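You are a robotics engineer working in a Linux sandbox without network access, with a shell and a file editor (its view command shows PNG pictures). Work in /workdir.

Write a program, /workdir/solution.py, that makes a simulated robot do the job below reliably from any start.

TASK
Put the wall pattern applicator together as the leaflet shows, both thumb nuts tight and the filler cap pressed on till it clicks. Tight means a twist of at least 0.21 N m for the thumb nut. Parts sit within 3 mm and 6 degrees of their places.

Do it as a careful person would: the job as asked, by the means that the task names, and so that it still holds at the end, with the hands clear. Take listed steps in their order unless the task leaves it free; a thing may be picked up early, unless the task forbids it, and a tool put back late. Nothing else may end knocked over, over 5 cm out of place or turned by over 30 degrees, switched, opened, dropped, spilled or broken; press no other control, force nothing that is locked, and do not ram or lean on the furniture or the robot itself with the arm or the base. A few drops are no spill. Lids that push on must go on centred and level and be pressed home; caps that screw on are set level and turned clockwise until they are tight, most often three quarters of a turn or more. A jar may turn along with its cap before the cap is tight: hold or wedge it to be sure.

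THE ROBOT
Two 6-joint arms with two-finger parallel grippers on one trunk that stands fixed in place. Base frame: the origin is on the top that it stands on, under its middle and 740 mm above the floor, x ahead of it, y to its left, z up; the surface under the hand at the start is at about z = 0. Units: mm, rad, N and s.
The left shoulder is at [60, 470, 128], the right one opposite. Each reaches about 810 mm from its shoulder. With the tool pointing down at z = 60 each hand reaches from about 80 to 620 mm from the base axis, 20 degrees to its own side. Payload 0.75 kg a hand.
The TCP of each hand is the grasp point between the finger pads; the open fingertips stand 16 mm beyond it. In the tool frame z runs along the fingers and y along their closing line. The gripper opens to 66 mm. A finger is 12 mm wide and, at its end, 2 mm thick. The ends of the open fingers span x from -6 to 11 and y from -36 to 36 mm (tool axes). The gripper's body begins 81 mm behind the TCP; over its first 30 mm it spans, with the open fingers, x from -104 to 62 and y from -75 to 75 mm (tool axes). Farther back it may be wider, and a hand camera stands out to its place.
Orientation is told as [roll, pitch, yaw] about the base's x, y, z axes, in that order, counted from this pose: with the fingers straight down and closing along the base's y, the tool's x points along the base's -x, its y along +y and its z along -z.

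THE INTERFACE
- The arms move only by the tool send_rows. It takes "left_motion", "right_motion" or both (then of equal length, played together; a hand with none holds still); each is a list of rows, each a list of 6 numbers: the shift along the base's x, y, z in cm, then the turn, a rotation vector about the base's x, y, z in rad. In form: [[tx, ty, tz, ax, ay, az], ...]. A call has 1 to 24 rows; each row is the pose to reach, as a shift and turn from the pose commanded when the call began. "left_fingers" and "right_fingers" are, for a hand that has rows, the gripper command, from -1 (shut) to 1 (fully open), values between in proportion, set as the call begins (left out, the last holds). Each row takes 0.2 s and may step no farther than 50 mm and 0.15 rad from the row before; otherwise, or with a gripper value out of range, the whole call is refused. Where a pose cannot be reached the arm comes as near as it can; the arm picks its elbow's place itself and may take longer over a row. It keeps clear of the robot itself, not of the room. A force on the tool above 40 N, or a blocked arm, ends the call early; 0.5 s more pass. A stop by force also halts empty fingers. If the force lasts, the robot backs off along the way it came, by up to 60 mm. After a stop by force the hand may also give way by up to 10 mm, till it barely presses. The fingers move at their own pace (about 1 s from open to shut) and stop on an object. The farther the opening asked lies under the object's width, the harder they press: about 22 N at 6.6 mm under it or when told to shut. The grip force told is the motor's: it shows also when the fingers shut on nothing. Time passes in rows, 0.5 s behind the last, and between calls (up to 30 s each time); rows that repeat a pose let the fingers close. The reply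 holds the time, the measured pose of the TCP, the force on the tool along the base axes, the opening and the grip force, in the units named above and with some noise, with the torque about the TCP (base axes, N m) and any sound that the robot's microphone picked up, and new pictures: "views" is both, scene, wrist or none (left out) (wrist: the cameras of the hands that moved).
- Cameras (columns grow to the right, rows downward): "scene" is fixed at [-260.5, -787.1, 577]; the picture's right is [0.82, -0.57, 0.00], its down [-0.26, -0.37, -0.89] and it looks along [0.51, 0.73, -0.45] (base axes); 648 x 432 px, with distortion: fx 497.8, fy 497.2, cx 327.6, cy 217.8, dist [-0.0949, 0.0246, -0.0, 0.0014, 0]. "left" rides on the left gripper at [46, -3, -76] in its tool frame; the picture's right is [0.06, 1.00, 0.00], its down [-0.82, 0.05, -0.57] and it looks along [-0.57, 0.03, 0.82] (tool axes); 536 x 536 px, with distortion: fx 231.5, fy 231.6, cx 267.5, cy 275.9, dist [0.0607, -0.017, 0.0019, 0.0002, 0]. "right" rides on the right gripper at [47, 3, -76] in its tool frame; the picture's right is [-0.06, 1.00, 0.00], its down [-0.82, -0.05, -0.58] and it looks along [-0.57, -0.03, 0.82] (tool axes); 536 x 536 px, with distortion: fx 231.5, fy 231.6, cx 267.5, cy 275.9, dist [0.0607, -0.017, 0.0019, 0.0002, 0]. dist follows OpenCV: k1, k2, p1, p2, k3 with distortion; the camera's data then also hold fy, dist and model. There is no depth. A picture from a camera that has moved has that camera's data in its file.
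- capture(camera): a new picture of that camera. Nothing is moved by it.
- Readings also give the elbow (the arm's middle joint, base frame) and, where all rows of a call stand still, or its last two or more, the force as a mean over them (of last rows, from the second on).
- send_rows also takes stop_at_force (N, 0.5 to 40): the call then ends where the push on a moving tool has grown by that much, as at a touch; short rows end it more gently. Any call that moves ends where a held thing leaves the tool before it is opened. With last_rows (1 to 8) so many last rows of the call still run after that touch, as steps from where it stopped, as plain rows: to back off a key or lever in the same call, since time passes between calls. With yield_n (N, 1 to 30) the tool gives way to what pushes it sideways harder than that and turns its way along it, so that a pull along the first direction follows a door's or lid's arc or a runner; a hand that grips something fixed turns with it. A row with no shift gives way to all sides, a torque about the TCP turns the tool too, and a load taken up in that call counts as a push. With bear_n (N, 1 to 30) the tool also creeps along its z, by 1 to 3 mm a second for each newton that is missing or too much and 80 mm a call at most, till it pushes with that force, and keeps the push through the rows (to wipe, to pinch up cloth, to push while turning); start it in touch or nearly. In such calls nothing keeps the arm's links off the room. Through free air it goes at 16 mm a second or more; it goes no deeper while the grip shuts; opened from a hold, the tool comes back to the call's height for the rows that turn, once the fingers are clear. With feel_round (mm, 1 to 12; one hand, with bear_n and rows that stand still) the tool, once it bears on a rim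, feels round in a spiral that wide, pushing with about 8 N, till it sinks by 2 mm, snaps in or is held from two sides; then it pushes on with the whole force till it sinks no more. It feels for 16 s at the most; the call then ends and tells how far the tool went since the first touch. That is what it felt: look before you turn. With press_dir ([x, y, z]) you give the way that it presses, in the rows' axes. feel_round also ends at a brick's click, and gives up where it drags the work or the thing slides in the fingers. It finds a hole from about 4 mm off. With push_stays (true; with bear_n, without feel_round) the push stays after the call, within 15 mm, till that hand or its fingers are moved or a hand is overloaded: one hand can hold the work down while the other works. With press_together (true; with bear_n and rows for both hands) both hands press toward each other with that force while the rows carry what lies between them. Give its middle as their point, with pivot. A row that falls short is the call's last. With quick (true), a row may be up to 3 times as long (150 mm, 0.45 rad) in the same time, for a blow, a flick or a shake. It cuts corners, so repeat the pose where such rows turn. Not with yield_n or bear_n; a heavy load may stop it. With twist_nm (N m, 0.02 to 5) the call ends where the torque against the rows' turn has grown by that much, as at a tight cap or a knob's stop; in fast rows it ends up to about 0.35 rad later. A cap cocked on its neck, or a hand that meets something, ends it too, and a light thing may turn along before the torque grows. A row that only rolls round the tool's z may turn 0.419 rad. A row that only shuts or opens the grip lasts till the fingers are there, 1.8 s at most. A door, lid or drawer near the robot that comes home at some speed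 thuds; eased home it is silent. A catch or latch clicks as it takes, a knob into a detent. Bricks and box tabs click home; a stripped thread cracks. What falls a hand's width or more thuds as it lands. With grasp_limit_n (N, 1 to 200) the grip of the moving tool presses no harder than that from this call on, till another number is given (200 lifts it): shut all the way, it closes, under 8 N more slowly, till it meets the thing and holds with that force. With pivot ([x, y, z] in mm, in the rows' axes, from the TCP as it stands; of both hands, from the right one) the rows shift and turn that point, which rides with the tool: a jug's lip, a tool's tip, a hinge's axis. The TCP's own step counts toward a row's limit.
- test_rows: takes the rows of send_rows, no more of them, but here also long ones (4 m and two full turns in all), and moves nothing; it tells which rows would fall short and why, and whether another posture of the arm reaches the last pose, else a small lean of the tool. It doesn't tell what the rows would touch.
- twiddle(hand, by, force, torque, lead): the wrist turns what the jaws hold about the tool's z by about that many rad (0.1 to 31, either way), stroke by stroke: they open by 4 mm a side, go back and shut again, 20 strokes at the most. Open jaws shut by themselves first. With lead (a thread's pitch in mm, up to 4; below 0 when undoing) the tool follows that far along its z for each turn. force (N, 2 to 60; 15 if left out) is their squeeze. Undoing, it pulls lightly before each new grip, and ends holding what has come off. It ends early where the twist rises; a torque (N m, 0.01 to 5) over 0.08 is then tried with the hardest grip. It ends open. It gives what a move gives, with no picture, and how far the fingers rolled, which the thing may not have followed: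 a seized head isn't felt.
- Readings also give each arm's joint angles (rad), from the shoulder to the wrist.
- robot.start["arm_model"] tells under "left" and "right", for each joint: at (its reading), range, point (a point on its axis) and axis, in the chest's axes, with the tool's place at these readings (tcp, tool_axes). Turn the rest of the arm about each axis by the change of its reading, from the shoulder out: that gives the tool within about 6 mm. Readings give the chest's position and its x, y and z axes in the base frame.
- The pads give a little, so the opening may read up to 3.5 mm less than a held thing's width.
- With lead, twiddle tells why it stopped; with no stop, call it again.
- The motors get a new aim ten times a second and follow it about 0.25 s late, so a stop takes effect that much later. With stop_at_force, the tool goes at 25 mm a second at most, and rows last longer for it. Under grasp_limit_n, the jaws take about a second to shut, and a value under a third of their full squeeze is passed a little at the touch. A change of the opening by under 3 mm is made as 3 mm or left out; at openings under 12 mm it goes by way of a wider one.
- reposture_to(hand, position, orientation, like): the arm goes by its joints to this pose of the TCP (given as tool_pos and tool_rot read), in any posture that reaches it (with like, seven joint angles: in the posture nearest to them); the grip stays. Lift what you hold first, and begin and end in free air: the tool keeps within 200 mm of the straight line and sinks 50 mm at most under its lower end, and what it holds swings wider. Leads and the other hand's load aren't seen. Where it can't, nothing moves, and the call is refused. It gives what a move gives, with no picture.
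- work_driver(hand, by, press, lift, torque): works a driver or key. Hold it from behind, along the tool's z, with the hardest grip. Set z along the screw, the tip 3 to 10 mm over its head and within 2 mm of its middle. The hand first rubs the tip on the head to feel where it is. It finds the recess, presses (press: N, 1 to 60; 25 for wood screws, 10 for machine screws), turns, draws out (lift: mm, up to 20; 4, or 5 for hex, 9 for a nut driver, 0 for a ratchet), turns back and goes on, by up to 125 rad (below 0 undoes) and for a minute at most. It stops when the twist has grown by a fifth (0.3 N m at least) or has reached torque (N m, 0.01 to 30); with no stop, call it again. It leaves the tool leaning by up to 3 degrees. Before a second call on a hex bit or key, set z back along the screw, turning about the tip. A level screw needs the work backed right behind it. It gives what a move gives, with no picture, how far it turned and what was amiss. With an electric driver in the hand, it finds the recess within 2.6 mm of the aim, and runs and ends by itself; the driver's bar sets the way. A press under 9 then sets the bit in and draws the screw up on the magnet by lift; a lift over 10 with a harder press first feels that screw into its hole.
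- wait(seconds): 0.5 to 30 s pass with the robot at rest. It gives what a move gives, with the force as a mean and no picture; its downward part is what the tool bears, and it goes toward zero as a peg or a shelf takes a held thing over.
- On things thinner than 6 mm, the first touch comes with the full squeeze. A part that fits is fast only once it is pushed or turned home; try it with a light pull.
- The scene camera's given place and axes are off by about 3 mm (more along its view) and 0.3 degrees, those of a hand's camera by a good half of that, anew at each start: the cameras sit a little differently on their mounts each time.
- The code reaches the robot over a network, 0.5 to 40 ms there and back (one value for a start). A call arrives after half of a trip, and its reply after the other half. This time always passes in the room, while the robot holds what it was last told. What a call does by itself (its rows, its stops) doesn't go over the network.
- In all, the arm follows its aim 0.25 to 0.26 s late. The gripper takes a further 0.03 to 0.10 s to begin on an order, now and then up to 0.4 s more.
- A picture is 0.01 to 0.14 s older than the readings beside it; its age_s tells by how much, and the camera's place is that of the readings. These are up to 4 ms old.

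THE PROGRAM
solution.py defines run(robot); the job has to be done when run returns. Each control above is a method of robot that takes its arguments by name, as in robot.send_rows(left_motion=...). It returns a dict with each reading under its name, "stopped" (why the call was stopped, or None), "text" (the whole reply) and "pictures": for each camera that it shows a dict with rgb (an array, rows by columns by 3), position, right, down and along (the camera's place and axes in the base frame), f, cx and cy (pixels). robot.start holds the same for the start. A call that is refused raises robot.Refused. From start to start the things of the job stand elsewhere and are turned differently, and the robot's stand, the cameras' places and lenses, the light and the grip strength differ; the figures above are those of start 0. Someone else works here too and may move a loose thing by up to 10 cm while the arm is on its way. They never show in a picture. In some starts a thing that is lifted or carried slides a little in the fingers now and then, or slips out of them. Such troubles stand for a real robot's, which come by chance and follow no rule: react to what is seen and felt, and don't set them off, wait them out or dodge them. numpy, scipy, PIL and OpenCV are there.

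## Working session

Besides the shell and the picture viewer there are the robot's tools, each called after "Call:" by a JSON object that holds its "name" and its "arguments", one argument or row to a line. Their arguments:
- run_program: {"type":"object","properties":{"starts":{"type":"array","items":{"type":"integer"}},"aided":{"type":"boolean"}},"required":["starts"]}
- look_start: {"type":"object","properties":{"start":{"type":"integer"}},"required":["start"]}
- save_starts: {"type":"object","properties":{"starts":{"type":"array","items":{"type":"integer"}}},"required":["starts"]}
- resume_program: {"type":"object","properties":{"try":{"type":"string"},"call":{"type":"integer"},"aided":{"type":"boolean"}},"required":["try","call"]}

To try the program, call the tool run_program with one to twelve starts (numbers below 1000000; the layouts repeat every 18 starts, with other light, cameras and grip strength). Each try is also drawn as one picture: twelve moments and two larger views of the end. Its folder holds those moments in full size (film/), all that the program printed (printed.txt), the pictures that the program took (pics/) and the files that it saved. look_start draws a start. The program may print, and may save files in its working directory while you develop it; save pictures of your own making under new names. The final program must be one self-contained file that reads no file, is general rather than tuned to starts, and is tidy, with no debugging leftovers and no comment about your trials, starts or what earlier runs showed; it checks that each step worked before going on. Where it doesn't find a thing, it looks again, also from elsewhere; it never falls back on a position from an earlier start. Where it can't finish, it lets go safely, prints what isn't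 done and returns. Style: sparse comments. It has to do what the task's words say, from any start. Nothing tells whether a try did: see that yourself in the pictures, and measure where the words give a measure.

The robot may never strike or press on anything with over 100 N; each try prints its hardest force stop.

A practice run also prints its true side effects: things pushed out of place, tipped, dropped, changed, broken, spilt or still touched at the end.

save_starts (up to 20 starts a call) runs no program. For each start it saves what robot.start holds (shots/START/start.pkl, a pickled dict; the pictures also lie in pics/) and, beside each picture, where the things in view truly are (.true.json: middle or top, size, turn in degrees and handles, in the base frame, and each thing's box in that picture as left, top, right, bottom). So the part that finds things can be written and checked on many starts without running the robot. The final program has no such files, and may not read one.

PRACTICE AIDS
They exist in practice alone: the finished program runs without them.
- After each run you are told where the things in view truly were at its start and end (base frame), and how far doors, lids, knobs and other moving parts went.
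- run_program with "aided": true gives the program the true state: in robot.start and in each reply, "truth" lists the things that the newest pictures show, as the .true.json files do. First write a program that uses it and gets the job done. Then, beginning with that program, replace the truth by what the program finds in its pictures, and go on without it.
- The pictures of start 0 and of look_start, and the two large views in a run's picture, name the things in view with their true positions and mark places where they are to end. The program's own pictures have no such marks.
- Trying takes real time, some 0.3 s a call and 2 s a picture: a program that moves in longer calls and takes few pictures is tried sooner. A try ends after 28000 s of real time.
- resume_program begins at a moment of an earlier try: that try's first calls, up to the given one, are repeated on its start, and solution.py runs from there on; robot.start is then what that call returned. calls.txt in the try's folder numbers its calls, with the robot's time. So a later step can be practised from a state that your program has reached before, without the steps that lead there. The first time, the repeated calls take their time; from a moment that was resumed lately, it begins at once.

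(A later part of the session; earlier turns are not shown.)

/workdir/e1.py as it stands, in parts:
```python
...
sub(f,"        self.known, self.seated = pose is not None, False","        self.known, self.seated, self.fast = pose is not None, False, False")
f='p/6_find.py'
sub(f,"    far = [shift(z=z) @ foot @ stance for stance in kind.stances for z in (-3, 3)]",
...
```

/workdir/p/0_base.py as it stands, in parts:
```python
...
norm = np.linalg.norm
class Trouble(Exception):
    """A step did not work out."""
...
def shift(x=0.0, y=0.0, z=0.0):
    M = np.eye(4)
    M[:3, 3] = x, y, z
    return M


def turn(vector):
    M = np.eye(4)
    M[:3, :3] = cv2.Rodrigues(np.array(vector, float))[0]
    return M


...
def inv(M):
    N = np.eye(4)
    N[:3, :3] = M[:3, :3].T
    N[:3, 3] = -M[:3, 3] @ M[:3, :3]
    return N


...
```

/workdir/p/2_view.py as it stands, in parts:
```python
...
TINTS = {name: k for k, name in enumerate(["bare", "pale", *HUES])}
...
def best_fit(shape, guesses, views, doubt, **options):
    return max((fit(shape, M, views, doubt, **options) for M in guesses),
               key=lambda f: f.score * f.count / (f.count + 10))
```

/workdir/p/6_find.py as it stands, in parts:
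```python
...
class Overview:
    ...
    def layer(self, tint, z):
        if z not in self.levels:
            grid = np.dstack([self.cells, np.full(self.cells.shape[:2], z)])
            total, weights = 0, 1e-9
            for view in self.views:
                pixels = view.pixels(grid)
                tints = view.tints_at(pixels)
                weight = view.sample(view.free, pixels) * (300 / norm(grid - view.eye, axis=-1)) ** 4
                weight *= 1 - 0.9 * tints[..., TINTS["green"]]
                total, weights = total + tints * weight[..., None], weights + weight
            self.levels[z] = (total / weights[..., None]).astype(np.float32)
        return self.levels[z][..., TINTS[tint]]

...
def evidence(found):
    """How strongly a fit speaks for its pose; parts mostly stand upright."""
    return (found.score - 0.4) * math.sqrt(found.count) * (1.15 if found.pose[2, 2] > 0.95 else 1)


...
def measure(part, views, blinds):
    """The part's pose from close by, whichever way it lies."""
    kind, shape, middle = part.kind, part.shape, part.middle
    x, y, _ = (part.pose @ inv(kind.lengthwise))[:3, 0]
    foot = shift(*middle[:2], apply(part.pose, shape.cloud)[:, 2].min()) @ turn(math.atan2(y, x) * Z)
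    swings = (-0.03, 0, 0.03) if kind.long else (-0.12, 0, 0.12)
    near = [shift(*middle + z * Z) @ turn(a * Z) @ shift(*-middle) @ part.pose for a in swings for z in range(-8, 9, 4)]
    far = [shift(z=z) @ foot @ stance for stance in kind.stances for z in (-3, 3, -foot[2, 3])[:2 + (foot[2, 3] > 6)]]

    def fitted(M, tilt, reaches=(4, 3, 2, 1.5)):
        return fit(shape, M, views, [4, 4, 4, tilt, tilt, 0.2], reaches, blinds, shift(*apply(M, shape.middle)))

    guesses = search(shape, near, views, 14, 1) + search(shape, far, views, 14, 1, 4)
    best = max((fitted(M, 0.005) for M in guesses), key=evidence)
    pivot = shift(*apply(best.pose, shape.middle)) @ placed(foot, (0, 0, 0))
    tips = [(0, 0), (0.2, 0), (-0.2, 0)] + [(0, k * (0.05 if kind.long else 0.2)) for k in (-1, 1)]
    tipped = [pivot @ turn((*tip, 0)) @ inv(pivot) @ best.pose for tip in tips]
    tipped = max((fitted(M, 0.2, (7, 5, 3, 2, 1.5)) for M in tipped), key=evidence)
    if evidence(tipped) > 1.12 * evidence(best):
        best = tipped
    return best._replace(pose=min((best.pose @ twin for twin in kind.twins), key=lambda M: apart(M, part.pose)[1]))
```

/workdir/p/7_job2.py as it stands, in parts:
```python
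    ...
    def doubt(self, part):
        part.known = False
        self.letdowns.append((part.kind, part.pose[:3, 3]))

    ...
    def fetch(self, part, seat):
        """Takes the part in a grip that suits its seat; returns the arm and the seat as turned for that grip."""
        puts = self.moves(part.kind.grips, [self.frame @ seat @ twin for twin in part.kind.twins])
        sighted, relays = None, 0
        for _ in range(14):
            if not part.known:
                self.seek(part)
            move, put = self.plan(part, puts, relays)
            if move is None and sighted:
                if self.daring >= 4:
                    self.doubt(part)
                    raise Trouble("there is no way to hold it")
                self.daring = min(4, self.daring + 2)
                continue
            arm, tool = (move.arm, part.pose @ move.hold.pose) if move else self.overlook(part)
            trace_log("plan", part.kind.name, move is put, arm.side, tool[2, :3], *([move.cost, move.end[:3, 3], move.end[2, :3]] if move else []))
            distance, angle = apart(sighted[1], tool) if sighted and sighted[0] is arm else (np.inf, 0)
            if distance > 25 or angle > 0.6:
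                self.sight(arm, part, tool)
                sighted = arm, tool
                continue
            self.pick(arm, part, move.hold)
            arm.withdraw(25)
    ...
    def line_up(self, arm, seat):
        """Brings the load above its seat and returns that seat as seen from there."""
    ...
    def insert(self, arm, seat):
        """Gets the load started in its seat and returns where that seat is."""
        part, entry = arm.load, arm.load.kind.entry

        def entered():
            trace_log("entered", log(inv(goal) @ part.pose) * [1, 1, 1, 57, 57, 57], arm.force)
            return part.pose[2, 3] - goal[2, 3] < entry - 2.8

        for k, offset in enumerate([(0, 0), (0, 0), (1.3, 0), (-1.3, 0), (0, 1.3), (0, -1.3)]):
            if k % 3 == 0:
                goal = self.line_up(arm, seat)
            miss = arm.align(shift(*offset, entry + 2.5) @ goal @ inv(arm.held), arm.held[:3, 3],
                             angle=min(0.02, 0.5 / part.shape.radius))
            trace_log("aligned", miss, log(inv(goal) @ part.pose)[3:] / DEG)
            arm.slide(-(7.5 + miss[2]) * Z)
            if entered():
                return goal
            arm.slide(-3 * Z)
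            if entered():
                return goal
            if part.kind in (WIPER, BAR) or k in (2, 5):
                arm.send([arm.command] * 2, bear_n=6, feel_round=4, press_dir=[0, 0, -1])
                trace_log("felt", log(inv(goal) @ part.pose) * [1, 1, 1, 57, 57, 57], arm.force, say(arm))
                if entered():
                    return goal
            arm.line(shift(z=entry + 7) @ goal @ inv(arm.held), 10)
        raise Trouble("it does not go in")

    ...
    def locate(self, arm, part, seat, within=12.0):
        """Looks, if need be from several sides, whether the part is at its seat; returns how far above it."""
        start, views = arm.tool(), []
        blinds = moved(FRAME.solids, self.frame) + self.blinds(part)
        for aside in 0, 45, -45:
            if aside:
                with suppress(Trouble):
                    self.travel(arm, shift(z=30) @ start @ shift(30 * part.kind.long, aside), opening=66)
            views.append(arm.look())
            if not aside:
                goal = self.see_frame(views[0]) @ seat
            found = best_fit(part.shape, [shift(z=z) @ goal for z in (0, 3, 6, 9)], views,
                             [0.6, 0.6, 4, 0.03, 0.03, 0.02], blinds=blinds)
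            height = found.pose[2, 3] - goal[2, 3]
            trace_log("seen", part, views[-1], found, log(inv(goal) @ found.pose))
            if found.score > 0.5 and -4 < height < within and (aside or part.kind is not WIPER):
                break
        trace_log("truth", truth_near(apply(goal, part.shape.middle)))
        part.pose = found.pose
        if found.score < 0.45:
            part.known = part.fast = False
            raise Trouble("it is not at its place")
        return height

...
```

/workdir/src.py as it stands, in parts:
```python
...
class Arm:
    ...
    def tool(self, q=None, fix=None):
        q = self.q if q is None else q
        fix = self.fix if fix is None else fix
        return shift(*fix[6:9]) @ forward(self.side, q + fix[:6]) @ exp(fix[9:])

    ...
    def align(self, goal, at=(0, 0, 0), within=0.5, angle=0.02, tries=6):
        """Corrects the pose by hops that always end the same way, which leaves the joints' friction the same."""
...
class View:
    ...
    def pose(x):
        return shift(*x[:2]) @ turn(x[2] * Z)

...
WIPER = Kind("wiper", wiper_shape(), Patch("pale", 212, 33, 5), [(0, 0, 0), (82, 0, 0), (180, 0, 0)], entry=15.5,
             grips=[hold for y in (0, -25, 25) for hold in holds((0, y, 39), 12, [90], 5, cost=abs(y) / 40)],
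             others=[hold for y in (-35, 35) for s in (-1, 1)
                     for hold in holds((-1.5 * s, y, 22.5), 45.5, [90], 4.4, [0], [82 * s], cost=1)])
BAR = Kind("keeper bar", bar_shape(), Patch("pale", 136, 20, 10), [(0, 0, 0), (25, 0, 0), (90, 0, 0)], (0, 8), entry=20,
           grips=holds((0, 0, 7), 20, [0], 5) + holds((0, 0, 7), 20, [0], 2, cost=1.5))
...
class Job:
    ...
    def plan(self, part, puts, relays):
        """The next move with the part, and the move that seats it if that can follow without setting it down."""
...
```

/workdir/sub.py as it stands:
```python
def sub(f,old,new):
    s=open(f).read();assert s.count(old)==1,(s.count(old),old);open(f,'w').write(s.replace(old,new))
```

```bash
cd /workdir && python3 - <<'EOF'
from sub import sub
sub('p/6_find.py','''            self.levels[z] = (total / weights[..., None]).astype(np.float32)
        return self.levels[z][..., TINTS[tint]]''','''            self.levels[z] = (total / weights[..., None]).astype(np.float16)
        return self.levels[z][..., TINTS[tint]].astype(np.float32)''')
sub('p/6_find.py','''    if evidence(tipped) > 1.12 * evidence(best):''','''    if evidence(tipped) > (1.5 if kind is WIPER else 1.12) * evidence(best):''')

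# locate
sub('p/7_job2.py','''            found = best_fit(part.shape, [shift(z=z) @ goal for z in (0, 3, 6, 9)], views,
                             [0.6, 0.6, 4, 0.03, 0.03, 0.02], blinds=blinds)
''','''            guesses = [goal @ shift(z=z + 8) @ turn(lean * Y) @ shift(z=-8) for z in (0, 3, 6, 9) for lean in leans]
            found = best_fit(part.shape, guesses, views, [0.6, 0.6, 4, 0.03, 0.03, 0.02], blinds=blinds)
''')
sub('p/7_job2.py','''        start, views = arm.tool(), []
''','''        start, views, leans = arm.tool(), [], (-0.07, 0, 0.07) if part.kind is WIPER else (0,)
''')
sub('p/7_job2.py','''            if found.score > 0.5 and -4 < height < within and (aside or part.kind is not WIPER):''',
'''            if found.score > (0.7 if part.kind.long and not aside else 0.5) and -4 < height < within:''')

# daring
sub('p/7_job2.py','''            move, put = self.plan(part, puts, relays)
            if move is None and sighted:
                if self.daring >= 4:
                    self.doubt(part)
                    raise Trouble("there is no way to hold it")
                self.daring = min(4, self.daring + 2)
                continue
''','''            for self.daring in range(daring, 5, 2):
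                move, put = self.plan(part, puts, relays)
                if move:
                    break
            if move is None and sighted:
                self.doubt(part)
                raise Trouble("there is no way to hold it")
''')
sub('p/7_job2.py','''        sighted, relays = None, 0
''','''        sighted, relays, daring = None, 0, self.daring
''')

# insert
sub('p/7_job2.py','''        for k, offset in enumerate([(0, 0), (0, 0), (1.3, 0), (-1.3, 0), (0, 1.3), (0, -1.3)]):
            if k % 3 == 0:
                goal = self.line_up(arm, seat)
            miss = arm.align(shift(*offset, entry + 2.5) @ goal @ inv(arm.held), arm.held[:3, 3],
''','''        step = 3.5 if part.kind in ROLLERS else 1.3
        for k, offset in enumerate([(0, 0), (0, 0), (0, step), (0, -step), (1.3, 0), (-1.3, 0)]):
            if k % 4 == 0:
                goal = self.line_up(arm, seat)
            miss = arm.align(goal @ shift(*offset, entry + 2.5) @ inv(arm.held), arm.held[:3, 3],
''')
sub('p/7_job2.py','''            if part.kind in (WIPER, BAR) or k in (2, 5):''','''            if part.kind in (WIPER, BAR) or k in (1, 5) and part.kind not in ROLLERS:''')
sub('p/7_job2.py','''            return part.pose[2, 3] - goal[2, 3] < entry - 2.8
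''','''            off = (inv(goal) @ part.pose)[:3, 3]
            return off[2] < entry - 2.8 and norm(off[:2]) < 7
''')
EOF
grep -n "seen" runs/027_*/log.txt | grep -E "roller|bar" | sed -E 's/ +/ /g; s/.*027_//' | cut -c1-120 | head -40
```

```text
start198/log.txt:142:334 seen sponge roller score 0.87/63 [-0.18 -0.43 1.17 -1.02 -0. -0.05]
start198/log.txt:158:360 seen pattern roller score 0.62/73 [-0. -0.38 1.42 -1.43 0.02 0.54]
start198/log.txt:174:386 seen scoop roller score 0.69/62 [ 0.3 -0.17 2.7 -1.72 -0.03 -0.73]
start198/log.txt:209:449 seen keeper bar score 0.97/105 [ 0.36 0.65 1.12 -0.59 0.1 0.45]
start198/log.txt:224:473 seen keeper bar score 0.99/110 [-1.05 -0.27 0.16 0.42 -0.01 0.41]
start205/log.txt:119:252 seen sponge roller score 0.83/77 [ 0.08 -0.48 0.95 -1.05 0.01 0.25]
start205/log.txt:135:278 seen pattern roller score 0.65/80 [-0.78 0.32 -0.75 -0.28 0. 0.08]
start205/log.txt:163:323 seen scoop roller score 0.72/67 [-0.41 -0.18 1.02 0.1 0. -0.13]
start205/log.txt:250:647 seen keeper bar score 0.99/122 [ 0.43 0.46 0.26 -0.68 0.44 0.07]
start205/log.txt:266:676 seen keeper bar score 0.99/119 [ 0.59 0.9 0.2 -1.03 -0.09 -0.08]
start206/log.txt:147:339 seen sponge roller score 0.95/64 [-0.41 -0.42 0.81 -0.9 -0. -0.1 ]
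start206/log.txt:163:364 seen pattern roller score 0.77/71 [-0.17 -0.31 0.65 -0.88 0.01 0.39]
start206/log.txt:179:389 seen scoop roller score 0.77/64 [-0.41 -0.02 3.53 -0.38 0. 0.08]
start206/log.txt:180:391 seen scoop roller score 0.62/183 [-0.45 -0.41 3.56 -0.23 -0. 0.29]
start206/log.txt:181:393 seen scoop roller score 0.65/320 [ 0.13 -0.64 0.64 0.08 -0. 0.13]
start206/log.txt:218:473 seen keeper bar score 0.93/120 [ 1.18 0.41 -1.03 -0.35 -0.8 0.32]
start206/log.txt:234:502 seen keeper bar score 0.94/110 [-0.47 -0.48 0.99 0.66 1.06 0.07]
start207/log.txt:126:265 seen sponge roller score 0.90/60 [-0.16 -0.35 1.4 -0.88 0. 0.01]
start207/log.txt:142:293 seen pattern roller score 0.68/68 [ 0.56 -0.21 1.2 -0.6 0. 0.23]
start207/log.txt:167:336 seen scoop roller score 0.75/56 [-0.59 0.05 11.8 1.65 -0.01 0.3 ]
start207/log.txt:168:338 seen scoop roller score 0.34/137 [ 1.14 -0.09 3.24 -0.09 0. 0.06]
start207/log.txt:169:340 seen scoop roller score 0.25/199 [ 1.82 0.03 -0.15 -0.07 0. 0.06]
start207/log.txt:172:391 TROUBLE scoop roller it is nowhere to be seen
start207/log.txt:173:429 TROUBLE scoop roller it is nowhere to be seen
start207/log.txt:174:467 TROUBLE scoop roller it is nowhere to be seen
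start207/log.txt:175:505 TROUBLE scoop roller it is nowhere to be seen
start207/log.txt:176:543 TROUBLE scoop roller it is nowhere to be seen
start207/log.txt:177:581 TROUBLE scoop roller it is nowhere to be seen
start207/log.txt:178:619 TROUBLE scoop roller it is nowhere to be seen
start207/log.txt:179:619 FAILED scoop roller it is nowhere to be seen
start210/log.txt:142:328 seen sponge roller score 0.97/66 [ 0.19 -0.25 1.07 -0.42 0. 0.12]
start210/log.txt:159:354 seen pattern roller score 0.63/79 [-0.37 0.51 -1.04 0.12 0. 0.09]
start210/log.txt:176:382 seen scoop roller score 0.80/64 [-0.14 -0.18 1.32 -0.84 -0. -0.34]
start210/log.txt:216:469 seen keeper bar score 1.00/108 [0.29 0. 0. 0.05 0.1 0.15]
start210/log.txt:231:496 seen keeper bar score 0.92/119 [ 0.31 0.46 0.66 -0.44 -0.14 0.12]
start212/log.txt:133:301 seen sponge roller score 0.95/63 [ 0.45 -0.43 0.77 -0.95 -0. -0.03]
start212/log.txt:149:326 seen pattern roller score 0.72/71 [ 0.16 -0.4 0.38 -1.22 0.02 0.62]
start212/log.txt:165:351 seen scoop roller score 0.79/62 [-0.49 -0.29 2.02 -1.46 -0.02 -0.6 ]
start212/log.txt:247:745 seen keeper bar score 1.00/110 [-0.16 0.18 -0.2 -0.37 0. -0.02]
start212/log.txt:265:777 seen keeper bar score 0.96/123 [-0.86 -0.25 -0.56 0.18 -0.19 0.09]
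```

```bash
cd /workdir && ls && wc -l p/*.py
```

```text
a1.py
a2.py
a3.py
a4.py
a5.py
a6.py
base0.py
build.py
cache.py
cal.py
cam_004_start0.pkl
cam_006_start0.pkl
cam_006_start13.pkl
dev0.py
dev1.py
dev_a.py
dev_b.py
dev_c.py
dev_d.py
dev_h.py
dev_m.py
dev_n.py
dev_s.py
dev_state.py
e1.py
e2.py
en.py
eng.py
fs.py
lg.py
logs.py
m10.py
m11.py
m12.py
m13.py
m14.py
m15.py
m16.py
m17.py
m18.py
m19.py
m20.py
m3.py
m9.py
mock.py
mont.py
mp.py
nb.py
off.py
old
p
p_v1
pics
plot.py
rl.py
rp.py
runs
sag.py
sh.py
shots
sight_014_start0.pkl
solution.py
src.py
st.py
start0
state.py
sub.py
t1.py
t2.py
t3.py
t4.py
t5.py
t6.py
t7.py
t8.py
t9.py
top.py
tx.py
v
z.py
  130 p/0_base.py
  195 p/1_arm.py
  338 p/2_view.py
  107 p/3_parts.py
   99 p/4_calib.py
  160 p/5_plan.py
  131 p/6_find.py
  331 p/7_job.py
  388 p/7_job2.py
   16 p/8_run.py
 1895 total
```

```bash
cd /workdir && cat p/0_base.py p/1_arm.py
```

```text
"""Assembles the wall pattern applicator with two arms and their wrist cameras.

Lengths are in mm, angles in rad, poses are 4x4 matrices in the base frame.
"""
import copy
import itertools
import math
import re
from collections import namedtuple
from contextlib import suppress
from functools import cached_property, lru_cache

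import cv2
import numpy as np
from scipy.optimize import least_squares
from scipy.spatial import ConvexHull, KDTree
from scipy.spatial.transform import Rotation

X, Y, Z = np.eye(3)
DEG = math.pi / 180
norm = np.linalg.norm


class Trouble(Exception):
    """A step did not work out."""


# ---------------------------------------------------------------- poses

def shift(x=0.0, y=0.0, z=0.0):
    M = np.eye(4)
    M[:3, 3] = x, y, z
    return M


def turn(vector):
    M = np.eye(4)
    M[:3, :3] = cv2.Rodrigues(np.array(vector, float))[0]
    return M


def exp(d):
    M = turn(d[3:])
    M[:3, 3] = d[:3]
    return M


def log(M):
    return np.r_[M[:3, 3], Rotation.from_matrix(M[:3, :3]).as_rotvec()]


def inv(M):
    N = np.eye(4)
    N[:3, :3] = M[:3, :3].T
    N[:3, 3] = -M[:3, 3] @ M[:3, :3]
    return N


def apply(M, points):
    return np.asarray(points, float) @ M[:3, :3].T + M[:3, 3]


def placed(M, point):
    """The orientation of M at another point."""
    N = M.copy()
    N[:3, 3] = point
    return N


def apart(A, B):
    """Distance and angle between two poses."""
    cos = (np.sum(A[:3, :3] * B[:3, :3]) - 1) / 2
    return norm(A[:3, 3] - B[:3, 3]), math.acos(min(1, max(-1, cos)))


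DOWN = turn(math.pi * Y)


# ---------------------------------------------------------------- kinematics

SIDE = {"left": -1, "right": 1}
UPPER, FORE, HAND = math.hypot(59.5, 300), 300.0, 199.8
CRANK = math.atan2(59.5, 300)
LOW = np.array([-3.0, -1.75, 0.33, -2.9, 0.25, -2.97])
HIGH = np.array([3.0, 1.2, 3.03, 2.9, 2.15, 2.97])
STIFFNESS = np.array([43, 265, 190, 78, 37, 10.4])  # N m per rad


def shoulder(side):
    return np.array([60.0, -470.0 * SIDE[side], 128.0])


def forward(side, q):
    s = SIDE[side]
    return (shift(*shoulder(side)) @ turn(s * q[0] * Z) @ turn(q[1] * Y) @ shift(59.5, 0, 300)
            @ turn(q[2] * Y) @ shift(z=FORE) @ turn(s * q[3] * Z) @ turn(q[4] * Y)
            @ turn(s * q[5] * Z) @ shift(z=HAND))


def inverse(side, M):
    s = SIDE[side]
    x, y, z = M[:3, 3] - HAND * M[:3, 2] - shoulder(side)
    cos = (x * x + y * y + z * z - UPPER ** 2 - FORE ** 2) / (2 * UPPER * FORE)
    if abs(cos) > 1:
        return None
    bend, waist = math.acos(cos), math.atan2(y, x)
    lift = math.atan2(math.hypot(x, y), z) - math.atan2(FORE * math.sin(bend), UPPER + FORE * cos)
    ca, sa, cb, sb = math.cos(waist), math.sin(waist), math.cos(lift + bend), math.sin(lift + bend)
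    W = np.array([[ca * cb, sa * cb, -sb], [-sa, ca, 0], [ca * sb, sa * sb, cb]]) @ M[:3, :3]
    return np.array([s * waist, lift - CRANK, bend + CRANK, s * math.atan2(W[1, 2], W[0, 2]),
                     math.acos(min(1, max(-1, W[2, 2]))), s * math.atan2(W[2, 1], -W[2, 0])])


def levers(q):
    """How far the upper arm, the forearm and the hand each reach out."""
    pitch = q[1] + q[2]
    return np.array([UPPER * math.sin(q[1] + CRANK), FORE * math.sin(pitch),
                     HAND * (math.sin(pitch) * math.cos(q[4]) + math.cos(pitch) * math.cos(q[3]) * math.sin(q[4]))])


def sag(q):
    """How far each joint's aim has to lead it to bear the arm's weight."""
    upper, fore, hand = levers(q)
    return -1e-5 * np.array([0, 6.4 * upper + 2.9 * fore + 1.1 * hand, 3.6 * fore + 1.7 * hand, 0, 3.3 * hand, 0])


def friction(q):
    """Half of each joint's dead band; it grows with the load on the joint."""
    upper, fore, _ = levers(q)
    return 1e-3 * np.array([5.2, 1.5 + 0.023 * max(upper + fore, 150), 1.3 + 0.026 * max(fore, 120), 2.5, 2.0, 3.0])


# ---------------------------------------------------------------- one arm

HOP = [(9, 2), (16, 6), (16, 6), (11, 3), (7, 0), (3, 0), (1, 0), (0, 0), (0, 0), (0, 0)]


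def way_out(tool):
    """The most upward direction that runs along the pads; beside an arm's foot, back along the fingers."""
    if min(norm((tool[:3, 3] - shoulder(side))[:2]) for side in SIDE) < 148:
        return -tool[:3, 2]
    way = Z - tool[2, 1] * tool[:3, 1] - 0.01 * tool[:3, 2]
    return way / norm(way)


class Arm:
    """Moves one arm by its true, calibrated tool pose, making up for the joints' friction."""

    def __init__(self, robot, side):
        self.robot, self.side, self.clicks = robot, side, 0
        self.read(robot.start)
        self.command = placed(DOWN, forward(side, self.q + sag(self.q))[:3, 3])
        self.checks = 2  # how many moves have borne out the commanded pose
        self.fix = np.zeros(15)  # joint offsets, base shift, flange error
        self.sightings = []
        self.mount = inv(self.reading) @ camera_pose(robot.start["pictures"][side])
        self.load = self.hold = None  # the part in the fingers and how it was taken
        self.held = self.origin = None  # its pose in the tool's axes and where it came from
        self.parked = False

    def read(self, reply):
        side = self.side
        M = shift(*reply[side + "_tool_pos"])
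        M[:3, :3] = Rotation.from_euler("xyz", reply[side + "_tool_rot"]).as_matrix()
        self.reading = M @ DOWN
        self.q = np.delete(reply[side + "_joint angles"], 2)
        finer = inverse(side, self.reading)
        if finer is not None and np.abs(finer - self.q).max() < 0.01:
            self.q = finer
        self.width = reply[side + "_gripper_width"]
        self.squeeze = reply[side + "_gripper_force"]
        self.force = np.array(reply[side + "_contact_force"])
        self.stopped, self.text = reply["stopped"], reply["text"]
        self.clicks += bool(re.search("heard:.*(snap|click)", self.text))

    def tool(self, q=None, fix=None):
        q = self.q if q is None else q
        fix = self.fix if fix is None else fix
        return shift(*fix[6:9]) @ forward(self.side, q + fix[:6]) @ exp(fix[9:])

    def solve(self, M, slack=0.0):
        """Joint readings that put the tool at M, or None."""
        q = inverse(self.side, shift(*-self.fix[6:9]) @ M @ inv(exp(self.fix[9:])))
        if q is None:
            return None
        q -= self.fix[:6]
        return q if (q > LOW - slack).all() and (q < HIGH + slack).all() else None

    def aim(self):
        aim = inverse(self.side, self.command)
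        return self.q + sag(self.q) if aim is None else aim

    def send(self, poses, opening=None, **options):
        start, self.command = self.command, poses[-1]
        options[self.side + "_motion"] = [[float(v) for v in (*(M - start)[:3, 3] / 10, *log(M @ inv(start))[3:])]
                                          for M in poses]
        if opening is not None:
            options[self.side + "_fingers"] = float(np.clip(opening / 33 - 1, -1, 1))
        try:
            self.read(self.robot.send_rows(**options))
        except self.robot.Refused as refusal:
            self.command = start
            raise Trouble(str(refusal)) from None
        short = self.stopped or "out of reach" in self.text
        if short or "feel_round" in options:
            self.rebase()
        if self.load:
            self.load.pose = self.tool() @ self.held
            if self.width < self.hold.width - 5 or "left the tool" in str(self.stopped):
                self.load.known, self.load = False, None
                raise Trouble("it slipped out of the fingers")
        if short and "feel_round" not in options:
            raise Trouble(self.stopped or "the arm fell short")

    def rebase(self):
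        """Takes note that the robot now holds the arm where it is."""
        self.command, self.checks = forward(self.side, self.q + sag(self.q)), 1

    def play(self, aims, **options):
        """Sends the joints' aims as rows, with more rows between those that lie too far apart."""
        last, poses = self.aim(), []
        for aim in aims:
            distance, angle = apart(poses[-1] if poses else self.command, forward(self.side, aim))
            n = 1 + int(max(distance / 46, angle / 0.138))
            poses += [forward(self.side, last + (aim - last) * (k + 1) / n) for k in range(n)]
            last = aim
        for k in range(0, len(poses), 24):
            self.send(poses[k:k + 24], **options)

    def relax(self, **options):
        self.play([self.q + sag(self.q)], **options)

    def follow(self, path, **options):
        """Runs through joint vectors, one a row, each joint's aim leading it by its friction."""
        start = mark = self.q
        way, aims = np.zeros(6), []
        lead = np.clip(self.aim() - start - sag(start), -friction(start), friction(start))
        for q in path:
            moving = np.abs(q - mark) > 2e-4
            way = np.where(moving, np.sign(q - mark), way)
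            mark = np.where(moving, q, mark)
            lead = np.where(moving, way * friction(q), lead)
            aims.append(q + sag(q) + lead)
        self.play(aims, **options)
        slid = (way * (self.q - start) > 3e-4) | (np.abs(np.array(path) - start).max(0) > 0.02)
        self.checks += slid.sum() / 6
        self.command = forward(self.side, aims[-1] + slid * (self.q - path[-1]) / min(max(self.checks, 1), 6))

    def paced(self, way, step):
        """Samples way(0..1) into rows of at most step mm that ease out at the end."""
        ts = np.linspace(0, 1, 13)
        poses = [self.tool(way(t)) for t in ts]
        gaps = [apart(a, b) for a, b in zip(poses, poses[1:])]
        run = np.r_[0, np.cumsum([max(d / step, a / 0.1) + 1e-9 for d, a in gaps])]
        ease = min(0.7, run[-1] / 2)
        marks = np.linspace(0, run[-1] - ease, math.ceil(run[-1] - ease) + 1)[1:]
        return [way(t) for t in np.interp([*marks, run[-1] - 0.3 * ease, run[-1], run[-1]], run, ts)]

    def straight(self, start, goal, step=30):
        twist = log(goal @ inv(start))[3:]

        def way(t):
            q = self.solve(placed(turn(t * twist) @ start, (1 - t) * start[:3, 3] + t * goal[:3, 3]), 0.07)
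            if q is None:
                raise Trouble("out of reach")
            return q
        return self.paced(way, step)

    def line(self, goal, step=30, **options):
        self.follow(self.straight(self.tool(), goal, step), **options)

    def arc(self, start, goal):
        return self.paced(lambda t: start + t * (goal - start), 36)

    def swing(self, q, **options):
        self.follow(self.arc(self.q, q), **options)

    def step(self, shifts, twist=(0, 0, 0), **options):
        """Rows as plain shifts of the commanded pose."""
        turned = placed(turn(twist) @ self.command, self.command[:3, 3])
        self.send([shift(*move) @ turned for move in shifts], **options)

    def slide(self, move, **options):
        n = min(20, 1 + int(norm(move) / 2.5))
        self.step([move * min(1, (k + 1) / n) for k in range(n + 2)], **options)

    def align(self, goal, at=(0, 0, 0), within=0.5, angle=0.02, tries=6):
        """Corrects the pose by hops that always end the same way, which leaves the joints' friction the same."""
        side = turn(heading(self, goal[:3, 3]) * Z)[:3, 1]
        for k in range(tries):
            tool = self.tool()
            twist = log(goal @ inv(tool))[3:]
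            miss = apply(goal, at) - apply(tool, at)
            if k and norm(miss * [1, 1, 0.3]) < within + 0.08 * k and (norm(twist) < angle or k > 3):
                break
            twist *= norm(twist) > 0.8 * angle and k in (1, 3)
            move = (0.7 if k > 1 else 1) * miss - np.cross(twist, tool[:3, :3] @ at) + 3 * (k == 0) * Z
            self.step([move + up * Z + aside * side for up, aside in HOP], twist)
        return apply(self.tool(), at) - apply(goal, at)

    def withdraw(self, distance, way=None, **options):
        way = way_out(self.tool()) if way is None else way
        self.line(shift(*distance * way) @ self.tool(), 12, **options)

    def roll(self, angle, pace, **options):
        """Turns about the tool's axis, clockwise as seen from the wrist for a positive angle."""
        n = max(1, math.ceil(abs(angle) / pace))
        self.send([self.command @ turn(angle * (k + 1) / n * Z) for k in range(n)], **options)

    def tighten(self, torque):
        """Twists what the fingers hold clockwise; tells whether it took that torque. The fingers end open."""
        self.read(self.robot.twiddle(hand=self.side, by=1.2, force=60, torque=torque, lead=1.0))
        self.rebase()
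        return "rose to the torque" in self.text

    def spring(self, at, force):
        """The change of the joints' aims that makes this point of the tool push with that force."""
        point = apply(self.tool(), at)
        return np.array([(apply(self.tool(self.q + 1e-4 * e), at) - point) @ force * 10 for e in np.eye(6)]) / STIFFNESS

    def grip(self, opening, **options):
        self.send([self.command], opening, **options)

    def look(self):
        return View(self, self.robot.capture(camera=self.side)["pictures"][self.side])
```

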